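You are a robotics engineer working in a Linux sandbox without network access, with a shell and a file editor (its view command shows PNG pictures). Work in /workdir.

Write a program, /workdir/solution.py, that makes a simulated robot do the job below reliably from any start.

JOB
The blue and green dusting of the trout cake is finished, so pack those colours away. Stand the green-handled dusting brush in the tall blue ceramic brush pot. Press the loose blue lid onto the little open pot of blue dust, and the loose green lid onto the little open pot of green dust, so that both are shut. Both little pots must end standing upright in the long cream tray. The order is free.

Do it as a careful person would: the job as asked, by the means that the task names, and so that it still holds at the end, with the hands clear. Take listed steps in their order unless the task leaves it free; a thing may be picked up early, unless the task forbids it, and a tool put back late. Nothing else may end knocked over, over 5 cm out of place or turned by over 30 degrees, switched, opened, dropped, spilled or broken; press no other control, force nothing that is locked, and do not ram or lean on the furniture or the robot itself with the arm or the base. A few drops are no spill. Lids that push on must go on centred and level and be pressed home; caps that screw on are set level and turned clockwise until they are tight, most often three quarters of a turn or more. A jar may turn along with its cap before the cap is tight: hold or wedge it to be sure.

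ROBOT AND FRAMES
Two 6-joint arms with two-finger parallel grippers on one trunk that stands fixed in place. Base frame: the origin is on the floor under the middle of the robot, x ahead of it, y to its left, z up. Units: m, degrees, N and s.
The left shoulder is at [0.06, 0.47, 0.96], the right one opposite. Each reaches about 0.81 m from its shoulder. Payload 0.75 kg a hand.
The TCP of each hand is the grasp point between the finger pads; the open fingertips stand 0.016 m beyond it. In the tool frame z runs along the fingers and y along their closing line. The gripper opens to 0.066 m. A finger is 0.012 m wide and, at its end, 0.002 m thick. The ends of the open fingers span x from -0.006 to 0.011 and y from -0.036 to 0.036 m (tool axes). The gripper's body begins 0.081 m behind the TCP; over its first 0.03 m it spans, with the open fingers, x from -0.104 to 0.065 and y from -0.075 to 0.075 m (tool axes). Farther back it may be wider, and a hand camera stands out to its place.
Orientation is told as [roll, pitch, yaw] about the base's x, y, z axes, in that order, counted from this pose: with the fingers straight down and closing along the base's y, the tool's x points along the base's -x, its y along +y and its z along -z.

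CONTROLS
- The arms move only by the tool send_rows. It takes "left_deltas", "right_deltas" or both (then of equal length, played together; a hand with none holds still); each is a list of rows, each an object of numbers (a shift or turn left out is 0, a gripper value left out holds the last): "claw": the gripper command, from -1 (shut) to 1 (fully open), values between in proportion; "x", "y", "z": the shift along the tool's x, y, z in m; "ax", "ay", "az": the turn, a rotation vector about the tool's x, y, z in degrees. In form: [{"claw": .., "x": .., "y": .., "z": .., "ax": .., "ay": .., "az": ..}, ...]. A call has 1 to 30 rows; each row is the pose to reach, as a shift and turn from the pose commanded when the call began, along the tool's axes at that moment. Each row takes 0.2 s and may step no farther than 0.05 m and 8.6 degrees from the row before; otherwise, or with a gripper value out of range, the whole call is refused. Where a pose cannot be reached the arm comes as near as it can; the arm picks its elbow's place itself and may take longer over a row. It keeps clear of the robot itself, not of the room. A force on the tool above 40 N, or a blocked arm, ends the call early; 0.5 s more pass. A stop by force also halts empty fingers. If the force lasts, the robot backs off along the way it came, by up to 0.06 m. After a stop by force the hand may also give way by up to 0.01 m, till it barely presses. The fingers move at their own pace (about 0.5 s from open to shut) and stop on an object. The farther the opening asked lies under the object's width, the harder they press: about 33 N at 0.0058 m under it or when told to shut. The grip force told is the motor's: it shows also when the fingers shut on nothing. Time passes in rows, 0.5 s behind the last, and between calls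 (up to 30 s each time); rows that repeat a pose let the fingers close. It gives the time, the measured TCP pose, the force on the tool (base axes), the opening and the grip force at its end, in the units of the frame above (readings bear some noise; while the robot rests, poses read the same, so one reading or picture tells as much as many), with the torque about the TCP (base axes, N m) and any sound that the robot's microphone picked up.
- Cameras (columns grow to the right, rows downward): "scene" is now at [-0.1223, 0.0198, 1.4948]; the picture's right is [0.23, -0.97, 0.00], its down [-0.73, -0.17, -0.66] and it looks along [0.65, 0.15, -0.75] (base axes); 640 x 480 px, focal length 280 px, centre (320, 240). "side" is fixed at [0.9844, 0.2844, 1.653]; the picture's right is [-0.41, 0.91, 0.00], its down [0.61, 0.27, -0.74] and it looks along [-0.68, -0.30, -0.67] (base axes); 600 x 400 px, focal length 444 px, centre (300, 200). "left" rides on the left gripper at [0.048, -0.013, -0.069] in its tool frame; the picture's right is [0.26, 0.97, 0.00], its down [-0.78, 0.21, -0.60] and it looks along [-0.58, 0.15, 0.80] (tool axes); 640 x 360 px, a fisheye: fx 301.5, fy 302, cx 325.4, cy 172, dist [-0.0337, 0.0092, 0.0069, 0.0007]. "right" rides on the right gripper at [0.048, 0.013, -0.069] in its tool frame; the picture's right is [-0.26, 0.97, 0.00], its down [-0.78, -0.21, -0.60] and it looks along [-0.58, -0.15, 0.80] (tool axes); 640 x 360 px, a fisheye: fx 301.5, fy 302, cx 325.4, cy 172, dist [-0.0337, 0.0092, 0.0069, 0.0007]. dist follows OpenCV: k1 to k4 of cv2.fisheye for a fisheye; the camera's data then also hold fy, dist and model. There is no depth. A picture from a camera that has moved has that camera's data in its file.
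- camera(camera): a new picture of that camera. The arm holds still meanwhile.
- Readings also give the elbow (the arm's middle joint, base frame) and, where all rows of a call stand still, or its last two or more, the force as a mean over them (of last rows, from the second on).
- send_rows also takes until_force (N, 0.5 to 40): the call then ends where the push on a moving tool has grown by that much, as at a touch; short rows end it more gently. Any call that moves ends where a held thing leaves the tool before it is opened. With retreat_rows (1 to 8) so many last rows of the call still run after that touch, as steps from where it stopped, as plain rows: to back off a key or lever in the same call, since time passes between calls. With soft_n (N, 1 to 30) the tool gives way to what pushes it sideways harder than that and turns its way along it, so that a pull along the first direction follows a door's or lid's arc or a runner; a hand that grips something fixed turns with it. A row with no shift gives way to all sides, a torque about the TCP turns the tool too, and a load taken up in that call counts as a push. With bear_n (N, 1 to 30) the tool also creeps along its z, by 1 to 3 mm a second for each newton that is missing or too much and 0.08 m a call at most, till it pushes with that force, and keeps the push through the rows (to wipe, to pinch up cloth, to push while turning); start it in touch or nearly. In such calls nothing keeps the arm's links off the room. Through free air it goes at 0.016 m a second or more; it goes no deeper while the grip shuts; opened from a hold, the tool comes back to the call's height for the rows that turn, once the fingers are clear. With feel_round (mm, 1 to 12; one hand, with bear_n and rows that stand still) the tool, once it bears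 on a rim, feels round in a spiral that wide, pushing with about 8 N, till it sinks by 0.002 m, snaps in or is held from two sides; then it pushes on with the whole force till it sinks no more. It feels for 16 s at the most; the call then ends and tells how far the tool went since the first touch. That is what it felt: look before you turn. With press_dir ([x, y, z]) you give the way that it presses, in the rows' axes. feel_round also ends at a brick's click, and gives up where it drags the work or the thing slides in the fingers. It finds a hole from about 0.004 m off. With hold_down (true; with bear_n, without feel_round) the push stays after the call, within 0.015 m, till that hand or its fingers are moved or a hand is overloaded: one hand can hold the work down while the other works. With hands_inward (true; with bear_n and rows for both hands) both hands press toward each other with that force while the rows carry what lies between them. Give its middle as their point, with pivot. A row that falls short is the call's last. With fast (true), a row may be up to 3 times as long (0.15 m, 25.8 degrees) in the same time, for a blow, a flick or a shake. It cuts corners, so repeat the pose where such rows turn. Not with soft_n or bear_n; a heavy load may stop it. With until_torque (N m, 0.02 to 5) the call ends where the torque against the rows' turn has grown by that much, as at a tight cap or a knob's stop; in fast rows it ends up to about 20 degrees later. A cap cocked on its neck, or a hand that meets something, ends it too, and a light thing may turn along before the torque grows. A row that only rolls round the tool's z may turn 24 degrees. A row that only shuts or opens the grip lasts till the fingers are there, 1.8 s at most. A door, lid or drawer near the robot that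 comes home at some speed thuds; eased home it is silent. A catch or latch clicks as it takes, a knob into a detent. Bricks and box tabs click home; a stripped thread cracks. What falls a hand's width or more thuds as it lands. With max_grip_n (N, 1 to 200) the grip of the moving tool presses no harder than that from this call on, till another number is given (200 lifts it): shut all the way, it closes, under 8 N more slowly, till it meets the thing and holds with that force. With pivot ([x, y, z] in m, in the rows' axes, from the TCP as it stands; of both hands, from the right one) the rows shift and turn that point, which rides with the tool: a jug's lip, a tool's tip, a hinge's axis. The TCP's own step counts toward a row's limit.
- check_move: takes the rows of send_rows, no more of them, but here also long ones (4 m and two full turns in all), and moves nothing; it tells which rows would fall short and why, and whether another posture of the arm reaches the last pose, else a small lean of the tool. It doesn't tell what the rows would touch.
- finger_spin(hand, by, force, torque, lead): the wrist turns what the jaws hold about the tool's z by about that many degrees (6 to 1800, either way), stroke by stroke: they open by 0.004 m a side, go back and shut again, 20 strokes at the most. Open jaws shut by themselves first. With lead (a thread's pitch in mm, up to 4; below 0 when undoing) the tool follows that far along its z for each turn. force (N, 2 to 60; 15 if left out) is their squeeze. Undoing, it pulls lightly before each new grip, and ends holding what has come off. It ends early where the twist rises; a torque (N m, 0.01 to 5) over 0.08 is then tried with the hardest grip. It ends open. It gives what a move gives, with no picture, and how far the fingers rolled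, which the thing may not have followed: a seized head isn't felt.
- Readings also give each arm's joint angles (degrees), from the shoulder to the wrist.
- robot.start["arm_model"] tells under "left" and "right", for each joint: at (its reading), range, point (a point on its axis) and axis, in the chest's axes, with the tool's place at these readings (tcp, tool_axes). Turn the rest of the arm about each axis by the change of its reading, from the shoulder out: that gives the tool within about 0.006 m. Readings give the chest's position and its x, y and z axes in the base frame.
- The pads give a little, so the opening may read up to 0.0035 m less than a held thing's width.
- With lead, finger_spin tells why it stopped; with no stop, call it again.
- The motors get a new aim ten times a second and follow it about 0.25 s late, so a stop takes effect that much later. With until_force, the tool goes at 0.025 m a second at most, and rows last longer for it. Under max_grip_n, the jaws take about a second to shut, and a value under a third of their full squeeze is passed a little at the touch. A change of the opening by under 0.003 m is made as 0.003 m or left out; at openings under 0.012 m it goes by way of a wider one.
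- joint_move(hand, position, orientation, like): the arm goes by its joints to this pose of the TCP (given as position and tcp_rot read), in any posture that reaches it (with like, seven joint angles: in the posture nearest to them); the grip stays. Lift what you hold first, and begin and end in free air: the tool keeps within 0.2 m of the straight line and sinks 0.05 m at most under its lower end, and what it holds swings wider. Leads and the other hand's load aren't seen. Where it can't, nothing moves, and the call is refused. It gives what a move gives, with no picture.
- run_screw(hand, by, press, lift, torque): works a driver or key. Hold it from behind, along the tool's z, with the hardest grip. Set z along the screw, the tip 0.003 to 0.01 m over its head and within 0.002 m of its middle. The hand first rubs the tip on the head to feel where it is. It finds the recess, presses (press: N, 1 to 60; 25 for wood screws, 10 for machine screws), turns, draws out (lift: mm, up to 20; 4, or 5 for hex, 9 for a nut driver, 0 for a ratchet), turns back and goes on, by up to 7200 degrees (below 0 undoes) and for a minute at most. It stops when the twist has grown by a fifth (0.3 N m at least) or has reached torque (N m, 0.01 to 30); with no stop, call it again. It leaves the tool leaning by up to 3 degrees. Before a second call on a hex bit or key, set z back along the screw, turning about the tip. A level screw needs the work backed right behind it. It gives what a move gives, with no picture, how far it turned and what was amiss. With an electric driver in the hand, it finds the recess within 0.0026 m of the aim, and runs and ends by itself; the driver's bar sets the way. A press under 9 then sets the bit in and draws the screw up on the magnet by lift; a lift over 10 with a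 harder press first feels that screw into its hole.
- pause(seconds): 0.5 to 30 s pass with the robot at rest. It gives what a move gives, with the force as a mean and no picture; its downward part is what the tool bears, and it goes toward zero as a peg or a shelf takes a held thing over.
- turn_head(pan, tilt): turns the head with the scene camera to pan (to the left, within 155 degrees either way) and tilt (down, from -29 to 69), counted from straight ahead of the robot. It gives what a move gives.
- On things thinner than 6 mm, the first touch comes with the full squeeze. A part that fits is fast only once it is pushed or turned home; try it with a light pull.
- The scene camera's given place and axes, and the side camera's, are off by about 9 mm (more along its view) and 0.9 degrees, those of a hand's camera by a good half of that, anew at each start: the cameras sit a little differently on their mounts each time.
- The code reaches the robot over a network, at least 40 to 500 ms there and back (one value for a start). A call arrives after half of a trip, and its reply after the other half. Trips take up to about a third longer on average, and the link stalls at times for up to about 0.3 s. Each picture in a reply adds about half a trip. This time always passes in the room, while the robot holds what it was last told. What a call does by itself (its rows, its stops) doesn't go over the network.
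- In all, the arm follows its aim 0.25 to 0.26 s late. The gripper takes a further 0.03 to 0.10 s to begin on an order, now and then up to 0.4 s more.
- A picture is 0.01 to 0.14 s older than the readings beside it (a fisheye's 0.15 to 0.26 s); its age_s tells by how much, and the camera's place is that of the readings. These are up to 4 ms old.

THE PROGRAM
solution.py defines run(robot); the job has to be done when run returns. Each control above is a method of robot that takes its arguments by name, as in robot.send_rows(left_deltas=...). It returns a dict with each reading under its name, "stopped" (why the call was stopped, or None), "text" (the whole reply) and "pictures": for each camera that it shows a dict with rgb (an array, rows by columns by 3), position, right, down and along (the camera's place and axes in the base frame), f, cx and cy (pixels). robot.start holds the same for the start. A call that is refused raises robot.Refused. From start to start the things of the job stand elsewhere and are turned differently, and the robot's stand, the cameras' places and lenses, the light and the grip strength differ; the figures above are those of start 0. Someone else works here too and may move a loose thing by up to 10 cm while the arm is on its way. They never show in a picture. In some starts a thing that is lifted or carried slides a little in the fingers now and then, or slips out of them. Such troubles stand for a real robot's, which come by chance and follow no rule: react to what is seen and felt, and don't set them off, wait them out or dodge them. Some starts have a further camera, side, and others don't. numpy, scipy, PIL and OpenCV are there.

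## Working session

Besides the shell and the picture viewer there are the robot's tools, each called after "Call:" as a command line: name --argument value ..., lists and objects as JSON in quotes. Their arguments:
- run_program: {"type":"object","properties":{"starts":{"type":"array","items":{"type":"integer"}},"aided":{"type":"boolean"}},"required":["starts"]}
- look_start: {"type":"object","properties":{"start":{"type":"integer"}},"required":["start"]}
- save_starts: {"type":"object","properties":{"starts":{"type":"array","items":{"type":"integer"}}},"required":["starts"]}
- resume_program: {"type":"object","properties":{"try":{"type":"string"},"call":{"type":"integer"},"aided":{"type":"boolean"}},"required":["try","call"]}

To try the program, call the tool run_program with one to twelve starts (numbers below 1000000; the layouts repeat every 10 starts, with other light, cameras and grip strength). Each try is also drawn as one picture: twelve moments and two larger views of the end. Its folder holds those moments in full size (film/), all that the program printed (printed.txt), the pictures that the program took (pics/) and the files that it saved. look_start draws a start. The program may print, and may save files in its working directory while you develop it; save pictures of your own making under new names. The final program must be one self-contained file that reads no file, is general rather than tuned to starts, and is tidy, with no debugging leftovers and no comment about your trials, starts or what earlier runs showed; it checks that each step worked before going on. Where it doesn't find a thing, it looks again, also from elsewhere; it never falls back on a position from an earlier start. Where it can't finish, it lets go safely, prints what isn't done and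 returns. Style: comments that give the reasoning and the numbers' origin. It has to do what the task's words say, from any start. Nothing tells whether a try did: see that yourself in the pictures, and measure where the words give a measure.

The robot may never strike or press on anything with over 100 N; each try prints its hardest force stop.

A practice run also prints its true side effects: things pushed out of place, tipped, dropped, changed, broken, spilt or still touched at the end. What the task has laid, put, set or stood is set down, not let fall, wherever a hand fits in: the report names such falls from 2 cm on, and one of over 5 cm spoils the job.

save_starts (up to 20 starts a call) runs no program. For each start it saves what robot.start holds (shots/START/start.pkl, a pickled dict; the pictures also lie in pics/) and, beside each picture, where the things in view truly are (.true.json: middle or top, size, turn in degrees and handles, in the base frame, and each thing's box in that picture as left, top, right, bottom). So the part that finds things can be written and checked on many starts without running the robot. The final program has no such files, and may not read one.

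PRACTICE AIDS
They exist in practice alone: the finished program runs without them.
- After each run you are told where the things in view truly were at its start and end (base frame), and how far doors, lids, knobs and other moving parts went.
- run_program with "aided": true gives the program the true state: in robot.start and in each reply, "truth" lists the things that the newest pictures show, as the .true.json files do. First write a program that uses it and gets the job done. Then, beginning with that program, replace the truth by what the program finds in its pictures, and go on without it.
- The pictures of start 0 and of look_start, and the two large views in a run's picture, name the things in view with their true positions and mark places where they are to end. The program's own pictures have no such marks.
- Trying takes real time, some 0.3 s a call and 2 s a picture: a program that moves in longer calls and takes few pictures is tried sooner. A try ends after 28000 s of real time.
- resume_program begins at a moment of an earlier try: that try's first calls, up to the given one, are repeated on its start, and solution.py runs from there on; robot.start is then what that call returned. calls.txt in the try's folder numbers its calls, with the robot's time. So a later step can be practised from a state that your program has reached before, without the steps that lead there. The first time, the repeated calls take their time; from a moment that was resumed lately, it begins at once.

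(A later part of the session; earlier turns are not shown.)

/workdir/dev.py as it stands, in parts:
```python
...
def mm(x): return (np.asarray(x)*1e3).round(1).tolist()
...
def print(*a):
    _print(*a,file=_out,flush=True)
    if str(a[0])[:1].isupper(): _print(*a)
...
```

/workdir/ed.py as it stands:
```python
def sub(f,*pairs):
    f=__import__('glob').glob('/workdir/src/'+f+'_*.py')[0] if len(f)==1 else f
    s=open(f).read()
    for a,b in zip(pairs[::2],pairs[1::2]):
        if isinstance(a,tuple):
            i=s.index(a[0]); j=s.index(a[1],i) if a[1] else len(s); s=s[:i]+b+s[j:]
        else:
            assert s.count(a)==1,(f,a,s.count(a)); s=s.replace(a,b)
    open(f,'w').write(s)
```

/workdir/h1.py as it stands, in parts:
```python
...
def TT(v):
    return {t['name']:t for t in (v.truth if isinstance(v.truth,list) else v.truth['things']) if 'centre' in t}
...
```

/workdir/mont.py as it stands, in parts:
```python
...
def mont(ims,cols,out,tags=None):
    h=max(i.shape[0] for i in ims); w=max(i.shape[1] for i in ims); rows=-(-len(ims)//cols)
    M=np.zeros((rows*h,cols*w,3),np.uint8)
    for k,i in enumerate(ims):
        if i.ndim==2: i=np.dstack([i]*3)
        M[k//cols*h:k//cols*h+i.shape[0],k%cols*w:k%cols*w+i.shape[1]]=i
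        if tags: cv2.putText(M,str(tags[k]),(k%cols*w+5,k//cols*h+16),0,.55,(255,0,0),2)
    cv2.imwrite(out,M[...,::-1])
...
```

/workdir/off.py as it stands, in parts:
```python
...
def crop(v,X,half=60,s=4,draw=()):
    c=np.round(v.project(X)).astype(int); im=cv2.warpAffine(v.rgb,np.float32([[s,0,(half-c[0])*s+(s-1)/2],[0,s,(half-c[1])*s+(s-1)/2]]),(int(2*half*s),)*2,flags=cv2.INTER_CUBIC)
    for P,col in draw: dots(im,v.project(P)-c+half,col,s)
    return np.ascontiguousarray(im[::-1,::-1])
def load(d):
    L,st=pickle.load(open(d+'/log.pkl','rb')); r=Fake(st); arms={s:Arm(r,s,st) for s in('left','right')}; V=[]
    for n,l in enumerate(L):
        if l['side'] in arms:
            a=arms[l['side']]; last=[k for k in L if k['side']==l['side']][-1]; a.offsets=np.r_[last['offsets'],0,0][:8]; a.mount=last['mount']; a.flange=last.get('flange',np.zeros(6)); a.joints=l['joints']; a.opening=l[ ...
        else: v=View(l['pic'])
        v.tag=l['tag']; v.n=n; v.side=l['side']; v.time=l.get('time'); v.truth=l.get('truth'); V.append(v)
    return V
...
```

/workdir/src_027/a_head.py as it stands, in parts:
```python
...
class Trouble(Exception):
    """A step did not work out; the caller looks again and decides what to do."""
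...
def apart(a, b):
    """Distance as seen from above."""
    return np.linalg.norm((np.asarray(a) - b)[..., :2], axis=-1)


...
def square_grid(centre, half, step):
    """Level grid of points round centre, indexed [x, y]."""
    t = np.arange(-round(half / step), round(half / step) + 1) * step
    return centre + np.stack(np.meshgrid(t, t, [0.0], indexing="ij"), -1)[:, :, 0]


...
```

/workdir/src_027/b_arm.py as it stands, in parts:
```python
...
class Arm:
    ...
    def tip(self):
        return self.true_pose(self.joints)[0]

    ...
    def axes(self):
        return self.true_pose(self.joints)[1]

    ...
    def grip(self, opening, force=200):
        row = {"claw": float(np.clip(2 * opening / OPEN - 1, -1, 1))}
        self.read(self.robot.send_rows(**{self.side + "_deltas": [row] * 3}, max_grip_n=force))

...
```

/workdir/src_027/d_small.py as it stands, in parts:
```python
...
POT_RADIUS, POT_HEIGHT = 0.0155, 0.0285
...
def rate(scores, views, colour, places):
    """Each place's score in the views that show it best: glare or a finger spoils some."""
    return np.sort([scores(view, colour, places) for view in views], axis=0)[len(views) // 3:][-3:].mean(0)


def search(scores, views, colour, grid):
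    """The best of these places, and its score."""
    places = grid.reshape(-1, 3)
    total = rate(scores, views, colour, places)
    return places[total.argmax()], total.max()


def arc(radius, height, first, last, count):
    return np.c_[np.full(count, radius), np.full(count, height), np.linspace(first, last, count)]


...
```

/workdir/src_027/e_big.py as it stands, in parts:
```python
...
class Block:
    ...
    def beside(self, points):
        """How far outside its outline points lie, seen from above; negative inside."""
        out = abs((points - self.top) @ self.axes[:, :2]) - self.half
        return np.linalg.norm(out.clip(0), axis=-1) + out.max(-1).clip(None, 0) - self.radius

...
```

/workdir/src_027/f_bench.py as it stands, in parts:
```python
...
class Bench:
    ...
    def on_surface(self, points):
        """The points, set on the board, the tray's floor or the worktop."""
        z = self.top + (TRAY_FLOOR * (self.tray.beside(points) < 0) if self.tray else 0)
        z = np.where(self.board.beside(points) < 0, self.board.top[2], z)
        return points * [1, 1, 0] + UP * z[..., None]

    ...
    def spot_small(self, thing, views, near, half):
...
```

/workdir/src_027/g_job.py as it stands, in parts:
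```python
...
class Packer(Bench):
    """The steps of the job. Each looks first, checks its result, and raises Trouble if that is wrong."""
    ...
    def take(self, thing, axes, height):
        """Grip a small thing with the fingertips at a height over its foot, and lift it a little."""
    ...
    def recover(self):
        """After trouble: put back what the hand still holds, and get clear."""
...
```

View /workdir/pics/m.png

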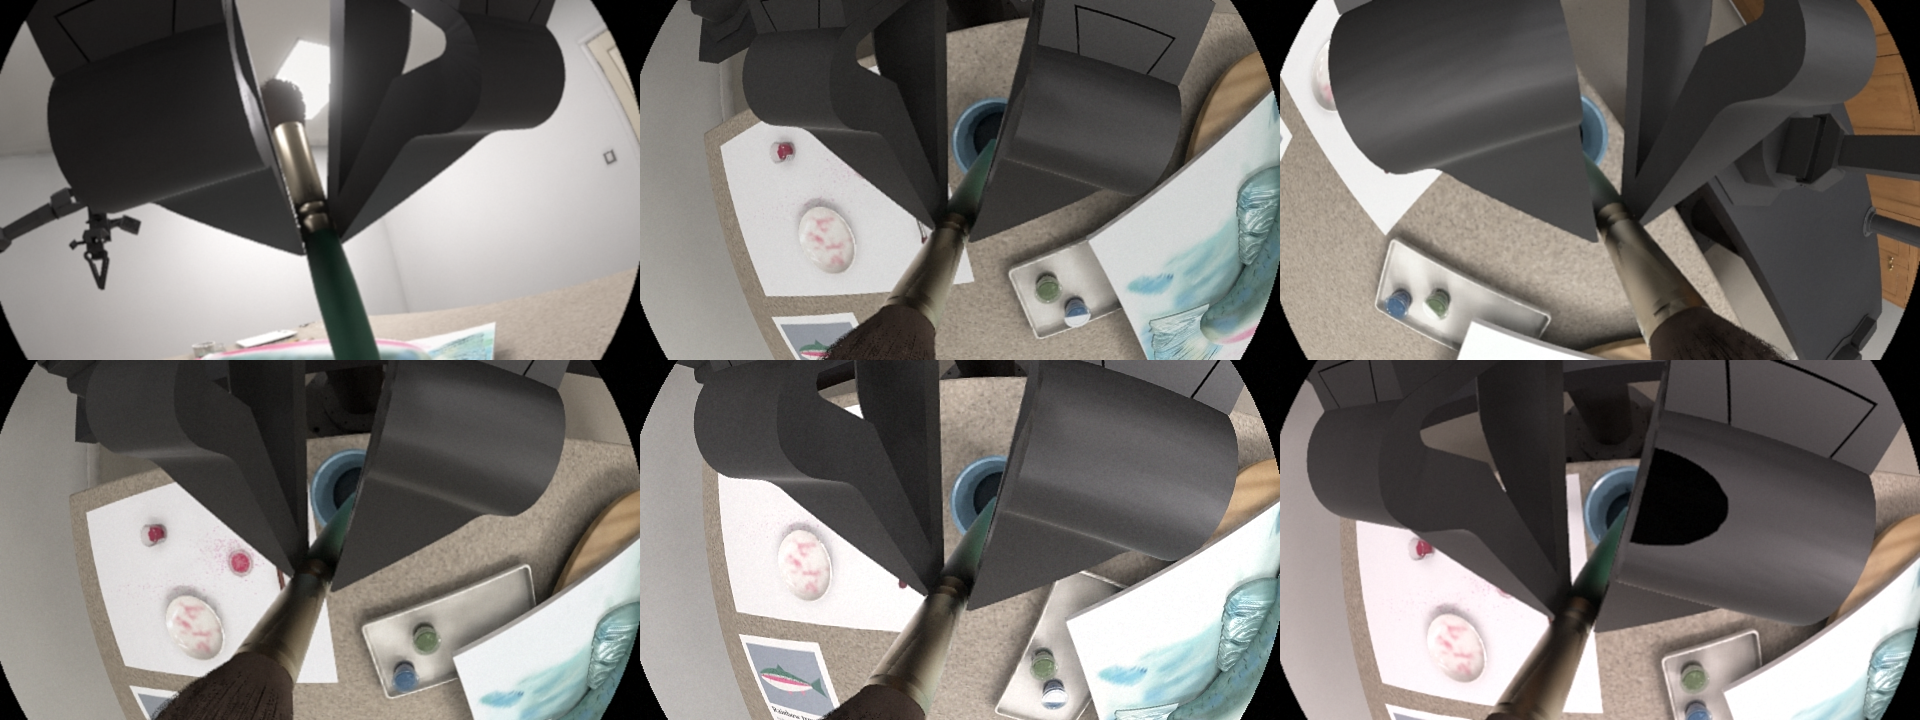

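```bash
cd /workdir && cat > /tmp/e.py <<'EOF'
import sys; sys.path.insert(0,'/workdir')
from ed import sub
sub('f',
 ('    def spot_small','        print(\'  spot\''),'''    def spot_small(self, thing, views, near, half):
        """The likeliest foot of a small thing within half of a place, and its score."""
        grid = self.on_surface(square_grid(near, half, 0.002).reshape(-1, 3))
        free = self.jar.beside(grid) > 0.01
        for pot in self.pots.values():
            if pot.seen and pot is not thing:
                atop = (apart(grid, pot.foot) < POT_RADIUS) & (thing.kind == "lid")  # a lid may have slipped onto it
                grid[atop, 2] = pot.foot[2] + pot.height - 0.001
                free &= atop | (apart(grid, pot.foot) > 0.027)
        foot, score = search(thing.scores, views, thing.colour, grid, free)
''')
sub('d',('def search(','def arc('),'''def search(scores, views, colour, grid, allowed=True):
    """The best of these places, and its score."""
    places = grid.reshape(-1, 3)
    total = rate(scores, views, colour, places) * allowed
    return places[total.argmax()], total.max()


''')
sub('g',
 "        self.take(lid, at_lid, 0)\n",'''        step = pot.foot[2] - lid.foot[2]
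        step *= abs(step) > 0.002  # less is the error of measuring two things on one surface
        self.take(lid, at_lid, 0.0005 if apart(lid.foot, self.on_surface(lid.foot)) > 0 or lid.foot[2] > self.on_surface(lid.foot)[2] + 0.015 else 0)
''',
 "apart(lid.foot, self.on_surface(lid.foot)) > 0 or ","",
 "self.seat(lid, pot, at_pot, nudge)","self.seat(lid, pot, at_pot, lid.foot[2] + step, nudge)",
 "def seat(self, lid, pot, axes, nudge):","def seat(self, lid, pot, axes, level, nudge):",
 "        step = self.on_surface(pot.foot)[2] - self.on_surface(lid.foot)[2]\n","",
 "pot.foot, lid.foot[2] + step) or","pot.foot, level) or",
 "self.taken_from[0][2] - step\n","self.taken_from[0][2] - (level - lid.foot[2])\n",
 '''        except Trouble as trouble:
            print(f"Trouble: {trouble}.")
            self.recover()''','''        except (Trouble, self.arm.robot.Refused) as trouble:
            print(f"Trouble: {trouble}.")
            self.recover()''',
 "            if packer is None:\n","            if packer is None or not any(pot.seen for pot in packer.pots.values()):\n")
EOF
python3 /tmp/e.py && cat > exp.py <<'EOF'


# test only: let go on purpose at chosen moments to exercise the recovery code
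_travel=Packer.travel; _N=collections.Counter()
def _tr(s,tip,axes):
    import sys; f=sys._getframe(1); name=f.f_code.co_name; a=s.arm
    key=name+str(getattr(f.f_locals.get('pot'),'colour',''))
    if s.taken_from: _N[key]+=1
    def drop():
        print('TEST drop',key,mm(a.tip[2]-s.top)); a.grip(a.opening+.008); a.grip(0)
    if s.taken_from and key in('stowgreen','stowblue','stand_brush') and _N[key]==1:
        fo=a.follow
        def half(path,learn): a.follow=fo; fo(path[:int(len(path)*{'stowgreen':.15,'stowblue':.8,'stand_brush':.4}[key])+1],learn)
        a.follow=half; _travel(s,tip,axes); drop(); raise Trouble('test drop')
    _travel(s,tip,axes)
    if key=='seatblue' and _N[key]==1: drop()
    if key=='seatgreen' and abs(axes[2,1])>.01 and not _N['g']: _N['g']=1; drop()
Packer.travel=_tr
EOF
./mk exp.py
```

```text
1632 solution.py
```

Call:
run_program --starts '[41,42,47]' --aided true

```text
start 41: the program ran to its end; ended at 957 s after 531 calls; force stops 0; side effects: pot blue tipped; picture: runs/028_start41/film.png
truly, at the start (base frame, m): dusting brush middle [0.365, 0.174, 0.898], turned 9.0 degrees; brush pot middle [0.45, 0.065, 0.944], turned -174.0 degrees; blue dust pot middle [0.602, 0.23, 0.954], turned 63.0 degrees; pot tray top [0.616, 0.185, 0.895], turned 111.0 degrees; green dust pot middle [0.556, 0.311, 0.954], turned 37.0 degrees; green pot lid middle [0.502, 0.338, 0.942], turned 96.0 degrees; pink dust pot middle [0.436, -0.232, 0.906], turned 116.0 degrees; blue pot lid middle [0.618, 0.28, 0.942], turned 96.0 degrees; trout cake middle [0.574, 0.463, 0.98], turned 121.0 degrees; work sheet middle [0.513, -0.199, 0.892], its own corners [[0.691, -0.37, 0.892], [0.621, 0.023, 0.892], [0.336, -0.027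, 0.892], [0.405, -0.421, 0.892]], 100% lying open
truly, at the end (base frame, m): dusting brush middle [0.47, 0.059, 0.989], turned 149.0 degrees; brush pot middle [0.45, 0.065, 0.944], turned -174.0 degrees; blue dust pot middle [0.663, 0.118, 0.911], turned 93.0 degrees; pot tray top [0.616, 0.185, 0.895], turned 111.0 degrees; green dust pot middle [0.622, 0.108, 0.91], turned 20.0 degrees; trout cake middle [0.574, 0.464, 0.98], turned 121.0 degrees; wooden turntable middle [0.537, 0.482, 0.919], turned to 0.1 degrees (shut 0.0, open 360.0); cake board middle [0.586, 0.467, 0.934], turned 121.0 degrees; pink dust pot middle [0.436, -0.232, 0.906], turned 116.0 degrees; work sheet middle [0.513, -0.199, 0.892], its own corners [[0.691, -0.37, 0.892], [0.621, 0.023, 0.892], [0.336, -0.027, 0.892], [0.405, -0.421, 0.892]], 100% lying open
truly, parts that move: wooden turntable turns from 0 (shut) to 360 (open) degrees: -0 at the start, -0 to 1.1 on the way, 0.1 at the end
TEST drop seatgreen 94.5
Trouble: the green lid is not between the fingers.
TEST drop stowgreen 114.2
Trouble: test drop.
TEST drop seatblue 87.4
Trouble: the blue lid is not between the fingers.
TEST drop stowblue 57.6
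Trouble: test drop.
Trouble: the blue shut pot was not found.
Trouble: the blue shut pot was not found.
TEST drop stand_brush 234.0
Trouble: test drop.
Both pots are shut and stand in the tray; the brush stands in its pot.

start 42: the program ran to its end; ended at 2179 s after 1140 calls; force stops 0; side effects: pot green tipped; picture: runs/028_start42/film.png
truly, at the start (base frame, m): dusting brush middle [0.323, -0.557, 0.916], turned -2.0 degrees; brush pot middle [0.316, -0.694, 0.962], turned 85.0 degrees; blue dust pot middle [0.566, -0.547, 0.972], turned 52.0 degrees; pot tray top [0.549, -0.624, 0.913], turned 110.0 degrees; green dust pot middle [0.536, -0.458, 0.972], turned 26.0 degrees; teal pot lid middle [0.393, 0.378, 0.937], turned 85.0 degrees; teal dust pot middle [0.393, 0.378, 0.924], turned 85.0 degrees; white pot lid middle [0.386, 0.299, 0.937], turned 85.0 degrees; white dust pot middle [0.386, 0.299, 0.924], turned 85.0 degrees; yellow pot lid middle [0.379, 0.219, 0.937], turned 85.0 degrees; green pot lid middle [0.487, -0.422, 0.96], turned 85.0 degrees; yellow dust pot middle [0.379, 0.219, 0.924], turned 85.0 degrees; ramekin middle [0.578, 0.443, 0.933], turned 85.0 degrees; trout cake middle [0.582, -0.312, 0.998], turned 110.0 degrees; sponge middle [0.578, 0.313, 0.926]; wooden turntable middle [0.549, -0.287, 0.937], turned to -0.0 degrees (shut 0.0, open 360.0)
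truly, at the end (base frame, m): dusting brush middle [0.326, -0.676, 1.007], turned 90.0 degrees; brush pot middle [0.316, -0.694, 0.962], turned 85.0 degrees; blue dust pot middle [0.596, -0.549, 0.972], turned 59.0 degrees; pot tray top [0.549, -0.624, 0.913], turned 110.0 degrees; green dust pot middle [0.569, -0.702, 0.929], turned -31.0 degrees; teal pot lid middle [0.393, 0.378, 0.937], turned 85.0 degrees; teal dust pot middle [0.393, 0.378, 0.924], turned 85.0 degrees; white pot lid middle [0.386, 0.299, 0.937], turned 85.0 degrees; white dust pot middle [0.386, 0.299, 0.924], turned 85.0 degrees; yellow pot lid middle [0.379, 0.219, 0.937], turned 85.0 degrees; trout cake middle [0.585, -0.308, 0.998], turned 118.0 degrees; yellow dust pot middle [0.379, 0.219, 0.924], turned 85.0 degrees; blue pot lid middle [0.582, -0.59, 0.96], turned -90.0 degrees; ramekin middle [0.578, 0.443, 0.933], turned 85.0 degrees; wooden turntable middle [0.549, -0.287, 0.937], turned to 7.2 degrees (shut 0.0, open 360.0); pot tray middle [0.549, -0.624, 0.917], turned 110.0 degrees
truly, parts that move: wooden turntable turns from 0 (shut) to 360 (open) degrees: -0 at the start, -0 to 7.9 on the way, 7.2 at the end
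TEST drop seatgreen 97.6
Trouble: the green lid is not between the fingers.
TEST drop stowgreen 115.1
Trouble: test drop.
Trouble: the green shut pot was not found.
Trouble: the green shut pot was not found.
TEST drop seatblue 87.3
Trouble: the blue lid is not between the fingers.
Trouble: the right arm was stopped: stopped in row 3 (right hand): the held thing left the tool; the commanded pose is now the measured one.
Trouble: the right arm was stopped: stopped in row 6 (right hand): the held thing left the tool; the commanded pose is now the measured one.
TEST drop stand_brush 212.2
Trouble: test drop.
Trouble: the green shut pot was not found.
Trouble: the blue lid would not go on.
Trouble: the right arm was stopped: stopped in row 5 (right hand): the held thing left the tool; the commanded pose is now the measured one.
Trouble: the right arm was stopped: stopped in row 7 (right hand): the held thing left the tool; the commanded pose is now the measured one.
Trouble: the blue lid would not go on.
Trouble: the blue lid would not go on.
Trouble: the blue lid would not go on.
Not done: shut the blue pot and put it in the tray.

start 47: the program ran to its end; ended at 1739 s after 1073 calls; force stops 0; side effects: pot blue tipped; picture: runs/028_start47/film.png
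truly, at the start (base frame, m): dusting brush middle [0.42, 0.216, 0.913], turned 0.0 degrees; brush pot middle [0.418, 0.079, 0.959], turned 87.0 degrees; blue dust pot middle [0.662, 0.235, 0.969], turned 54.0 degrees; pot tray top [0.663, 0.177, 0.91], turned 12.0 degrees; green dust pot middle [0.629, 0.323, 0.969], turned 28.0 degrees; pink dust pot middle [0.43, -0.197, 0.921], turned 107.0 degrees; green pot lid middle [0.579, 0.357, 0.957], turned 87.0 degrees; work sheet middle [0.511, -0.175, 0.907], its own corners [[0.661, -0.372, 0.907], [0.651, 0.028, 0.907], [0.361, 0.021, 0.907], [0.371, -0.379, 0.907]], 100% lying open
truly, at the end (base frame, m): dusting brush middle [0.438, 0.074, 1.004], turned -72.0 degrees; brush pot middle [0.418, 0.079, 0.959], turned 87.0 degrees; blue dust pot middle [0.627, 0.146, 0.926], turned 96.0 degrees; pot tray top [0.663, 0.177, 0.91], turned 12.0 degrees; green dust pot middle [0.635, 0.316, 0.969], turned 30.0 degrees; trout cake middle [0.671, 0.472, 0.995], turned 115.0 degrees; pink dust pot middle [0.43, -0.197, 0.921], turned 107.0 degrees; green pot lid middle [0.599, 0.32, 0.957], turned 104.0 degrees; wooden turntable middle [0.636, 0.495, 0.934], turned to 2.9 degrees (shut 0.0, open 360.0); cake board middle [0.683, 0.474, 0.949], turned 115.0 degrees; work sheet middle [0.511, -0.175, 0.907], its own corners [[0.661, -0.372, 0.907], [0.651, 0.028, 0.907], [0.361, 0.021, 0.907], [0.371, -0.379, 0.907]], 100% lying open
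truly, parts that move: wooden turntable turns from 0 (shut) to 360 (open) degrees: -0 at the start, -2.3 to 8.4 on the way, 2.9 at the end
TEST drop seatgreen 94.2
Trouble: the green lid is not between the fingers.
Trouble: the green lid would not go on.
Trouble: the green lid would not go on.
TEST drop seatblue 90.5
Trouble: the blue lid is not between the fingers.
TEST drop stowblue 74.6
Trouble: test drop.
Trouble: the blue shut pot was not found.
Trouble: the blue shut pot was not found.
TEST drop stand_brush 226.2
Trouble: test drop.
Trouble: the green lid would not go on.
Trouble: the green lid would not go on.
Trouble: the green lid would not go on.
Trouble: the green lid would not go on.
Trouble: the green lid would not go on.
Trouble: the green lid would not go on.
Not done: shut the green pot and put it in the tray.
```

```bash
cd /workdir && awk '/drop seatblue/{f=1} f' runs/028_start42/dev.txt | cut -c1-140 | head -62; cat > /tmp/v.py <<'EOF'
import sys; sys.path.insert(0,'/workdir')
from h1 import *
ims=[]
for s,name in ((41,'blue dust pot'),(42,'green dust pot'),(47,'blue dust pot'),(47,'green pot lid'),(42,'blue pot lid')):
    V=load(f'runs/028_start{s}'); W=[v for v in V if v.side!='scene' and v.tag=='locate.close_ups' and TT(v).get(name,{}).get('tilt',0)>45 and np.linalg.norm(v.tip-TT(v)[name]['centre'])<.11]
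    print(s,name,len(W),W and TT(W[0])[name],[v.n for v in W][:12])
    for v in W[:3]: ims.append(crop(v,np.array(TT(v)[name]['centre'])+[.005,.005,0],70,2.2))
    if 'lid' in name: ims+=[crop(v,np.array(TT(v)[name]['centre'])+[.005,.005,0],70,2.2) for v in [v for v in V if v.side!='scene' and v.tag=='locate.close_ups' and name in TT(v) and np.linalg.norm(v.tip-TT(v)[name]['centre'])<.095][:3]]
mont(ims,6,'pics/m.png')
EOF
python3 /tmp/v.py
```

```text
TEST drop seatblue 87.3
Trouble: the blue lid is not between the fingers.
== shut blue 505.6
  spot the blue open pot 0.03 [587.4, -549.2, 957.5] 0.83
  fit the blue open pot [577.9, -543.6, 958.6] 0.89 view 104
  spot the blue lid 0.03 [579.4, -500.5, 957.5] 0.88
  fit the blue lid [577.5, -500.8, 959.4] 0.97 view 107
take the blue lid [0.3, 0.6, 0.0] 0.94 view 110
   touch [1.4, -0.7, -0.4] 3.0
down t 538.1 [2.1, -0.6, -0.4] D [-0.0, -0.1, -0.3, 0.0, 0.2, -0.2] F [0.0, -0.0, 7.0] w 0.0412 0.1
grip t 539.7 [0.0, 0.0, 0.0] D [-0.0, -0.1, -0.3, -0.1, -0.0, -0.2] F [-16.0, 2.0, 1.0] w 0.0323 29.4
held [0.9, 0.0, -0.5] [0.3, -3.0, -0.4] 0.47 lean 11 view 111
held [0.3, -3.0, -0.4] [-2.8, -2.6, 0.4] 0.41 lean 12 view 112
  spot the blue open pot 0.03 [589.9, -545.6, 957.5] 0.82
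  fit the blue open pot [587.1, -545.1, 959.4] 0.99 view 112
over 3 [6.7, -0.9, -19.7]
seat t 556.1 [1.0, 0.3, 3.4] D [-0.0, -0.1, -0.3, 0.1, 0.0, -0.1] F [-18.0, 2.0, -2.0] w 0.0323 28.9
     TRUE lid-pot [5.7, 2.8, 17.0] 0 pot [0.589, -0.547, 0.972] 0 6.0
push rise 28.2 t 558.3 [1.7, 0.4, 3.3] D [-0.1, 0.3, -0.3, 0.1, 0.3, -0.1] F [7.0, -1.0, 11.0] w 0.0323 28.6
     TRUE lid-pot [4.7, 2.7, 17.0] 0 pot [0.59, -0.547, 0.972] 0 6.1
held [0.3, -3.0, -0.4] [-3.4, -3.6, 0.4] 0.41 lean 12 view 115
  spot the blue open pot 0.03 [589.1, -545.1, 957.5] 0.91
  fit the blue open pot [587.3, -545.1, 959.4] 0.97 view 115
over 3 [-2.8, -0.1, -20.9]
seat t 570.9 [1.4, -0.8, 3.2] D [0.2, -0.1, 0.3, -0.2, 0.0, 0.2] F [14.0, -2.0, 15.0] w 0.0323 29.5
     TRUE lid-pot [5.7, 2.8, 17.0] 0 pot [0.589, -0.547, 0.972] 0 6.0
push rise 28.2 t 573.1 [1.6, -0.8, 3.3] D [-0.0, 0.3, -0.2, 0.1, 0.1, 0.0] F [-21.0, 3.0, -1.0] w 0.0323 28.8
     TRUE lid-pot [5.7, 2.8, 17.0] 0 pot [0.589, -0.547, 0.972] 0 6.0
held [0.3, -3.0, -0.4] [-2.8, -2.8, 0.4] 0.4 lean 12 view 118
  spot the blue open pot 0.03 [587.3, -545.1, 957.5] 0.9
  fit the blue open pot [587.6, -545.3, 959.4] 0.94 view 118
over 3 [-2.2, 0.4, -21.6]
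seat t 585.7 [1.0, -0.7, 3.6] D [0.2, 0.1, 0.1, -0.3, -0.3, 0.4] F [-9.0, 1.0, 4.0] w 0.0323 28.9
     TRUE lid-pot [6.8, 2.0, 17.0] 1 pot [0.588, -0.548, 0.972] 0 5.8
push rise 28.5 t 587.9 [1.0, -0.7, 3.6] D [-0.0, 0.3, -0.4, 0.1, 0.2, -0.0] F [-11.0, 2.0, 3.0] w 0.0323 28.9
     TRUE lid-pot [6.8, 2.0, 17.0] 1 pot [0.588, -0.548, 0.972] 0 5.8
Trouble: the right arm was stopped: stopped in row 3 (right hand): the held thing left the tool; the commanded pose is now the measured one.
== shut blue 597.1
  spot the blue open pot 0.03 [589.6, -547.3, 957.5] 0.87
  fit the blue open pot [586.8, -545.3, 959.2] 0.92 view 121
  spot the blue lid 0.03 [607.5, -512.8, 957.5] 0.52
  fit the blue lid [611.5, -516.0, 960.2] 0.89 view 124
take the blue lid [1.2, 0.1, -0.0] 0.84 view 127
   touch [1.8, 0.7, -1.1] 3.0
   touch [2.8, 1.0, -1.2] 5.5
down t 631.8 [3.9, 1.6, -1.0] D [-0.0, -0.3, -0.1, 0.0, 0.2, -0.0] F [-1.0, 0.0, 6.0] w 0.0412 0.2
grip t 633.4 [0.0, 0.0, 0.0] D [-0.1, -0.2, -0.1, -0.1, 0.1, -0.0] F [-4.0, 1.0, 5.0] w 0.0321 28.9
held [3.9, -0.0, -1.7] [-1.6, 0.2, -0.6] 0.93 lean 11 view 128
held [-1.6, 0.2, -0.6] [-1.3, 0.2, -0.7] 0.88 lean 12 view 129
  spot the blue open pot 0.03 [590.8, -541.3, 957.5] 0.79
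  fit the blue open pot [590.3, -544.6, 960.0] 0.96 view 129
over 3 [3.2, 2.0, -21.2]
seat t 648.1 [-1.5, 0.1, 3.7] D [0.1, 0.4, -1.2, 0.0, 0.3, 0.1] F [-16.0, 2.0, -0.0] w 0.0321 28.8
     TRUE lid-pot [-1.0, -0.1, 17.0] 179 pot [0.592, -0.547, 0.972] 1 6.7
push rise 28.2 t 650.3 [0.5, 0.6, 3.6] D [-0.0, -0.1, 0.3, -0.1, 0.1, -0.0] F [13.0, -2.0, 15.0] w 0.0321 29.3
     TRUE lid-pot [-2.0, -0.3, 17.0] 180 pot [0.594, -0.547, 0.972] 0 7.0
held [-1.6, 0.2, -0.6] [-1.4, 0.2, -0.7] 0.86 lean 12 view 132
  spot the blue open pot 0.03 [596.3, -550.6, 957.5] 0.79
  fit the blue open pot [592.2, -544.5, 960.0] 0.95 view 132
over 3 [2.6, 0.4, -20.2]
seat t 662.9 [-0.5, 0.8, 3.7] D [0.1, 0.1, -0.7, -0.1, 0.2, -0.2] F [-16.0, 2.0, -1.0] w 0.0321 29.0
     TRUE lid-pot [-2.1, 0.7, 17.0] 180 pot [0.595, -0.547, 0.972] 0 7.2
41 blue dust pot 18 {'name': 'blue dust pot', 'centre': [0.663, 0.118, 0.911], 'size': [0.029, 0.029, 0.028], 'yaw': 93.0, 'tilt': 84, 'foot_top_z': [0.893, 0.928]} [117, 118, 119, 123, 124, 125, 129, 130, 131, 135, 136, 137]
42 green dust pot 34 {'name': 'green dust pot', 'centre': [0.567, -0.474, 0.973], 'size': [0.029, 0.029, 0.028], 'yaw': 66.0, 'tilt': 84, 'foot_top_z': [0.951, 0.995]} [93, 94, 96, 97, 98, 104, 107, 108, 109, 121, 124, 125]
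47 blue dust pot 18 {'name': 'blue dust pot', 'centre': [0.627, 0.146, 0.926], 'size': [0.029, 0.029, 0.028], 'yaw': 96.0, 'tilt': 84, 'foot_top_z': [0.904, 0.947]} [117, 118, 119, 123, 124, 125, 129, 130, 131, 135, 136, 137]
47 green pot lid 57 {'name': 'green pot lid', 'centre': [0.588, 0.332, 0.957], 'size': [0.034, 0.034, 0.005], 'yaw': 103.0, 'tilt': 180, 'foot_top_z': [0.955, 0.96]} [32, 33, 34, 35, 36, 37, 58, 59, 60, 61, 62, 63]
42 blue pot lid 40 {'name': 'blue pot lid', 'centre': [0.614, -0.519, 0.96], 'size': [0.034, 0.034, 0.005], 'yaw': -66.0, 'tilt': 180, 'foot_top_z': [0.958, 0.963]} [121, 126, 186, 216, 217, 218, 219, 220, 221, 242, 243, 244]
```

View /workdir/pics/m.png

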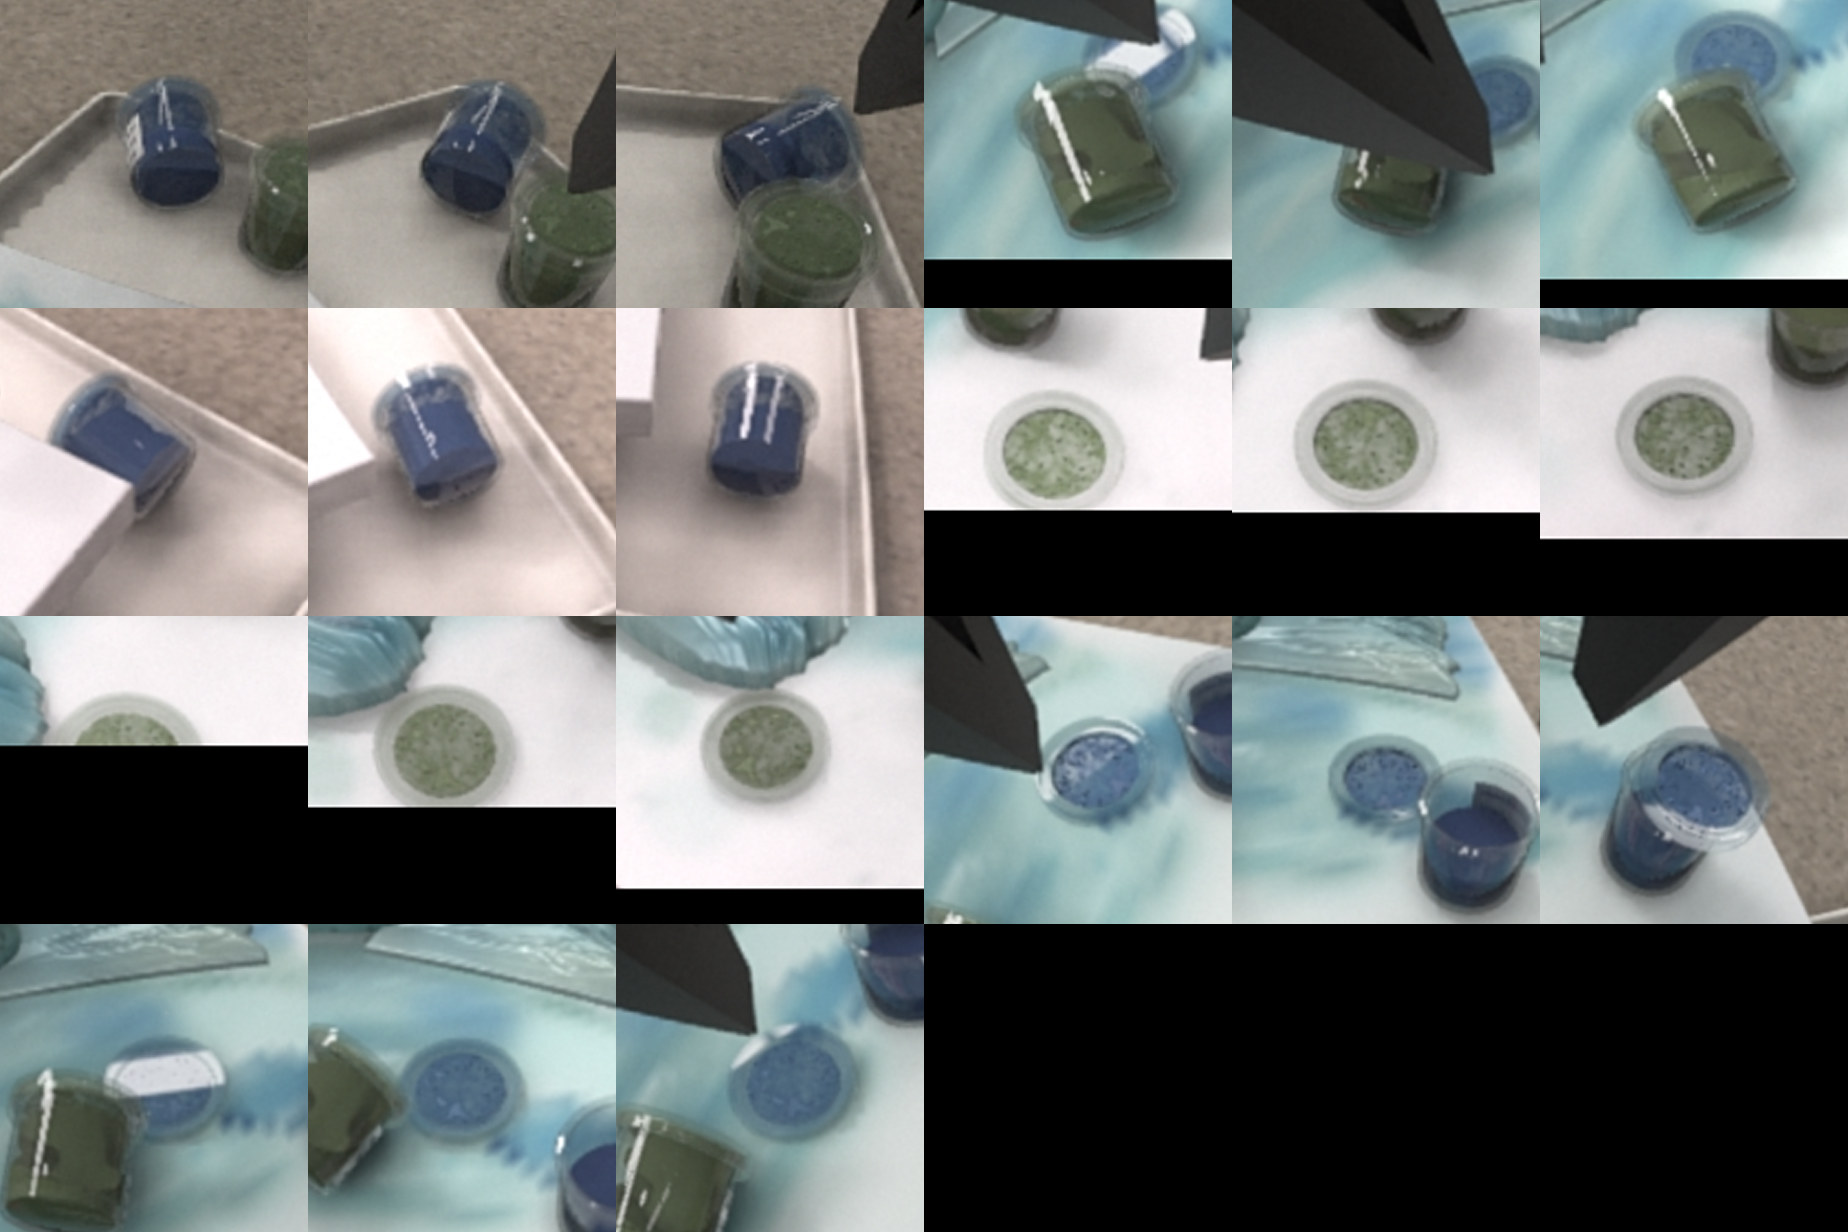

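```bash
cd /workdir && ./mk
```

```text
1614 solution.py
```

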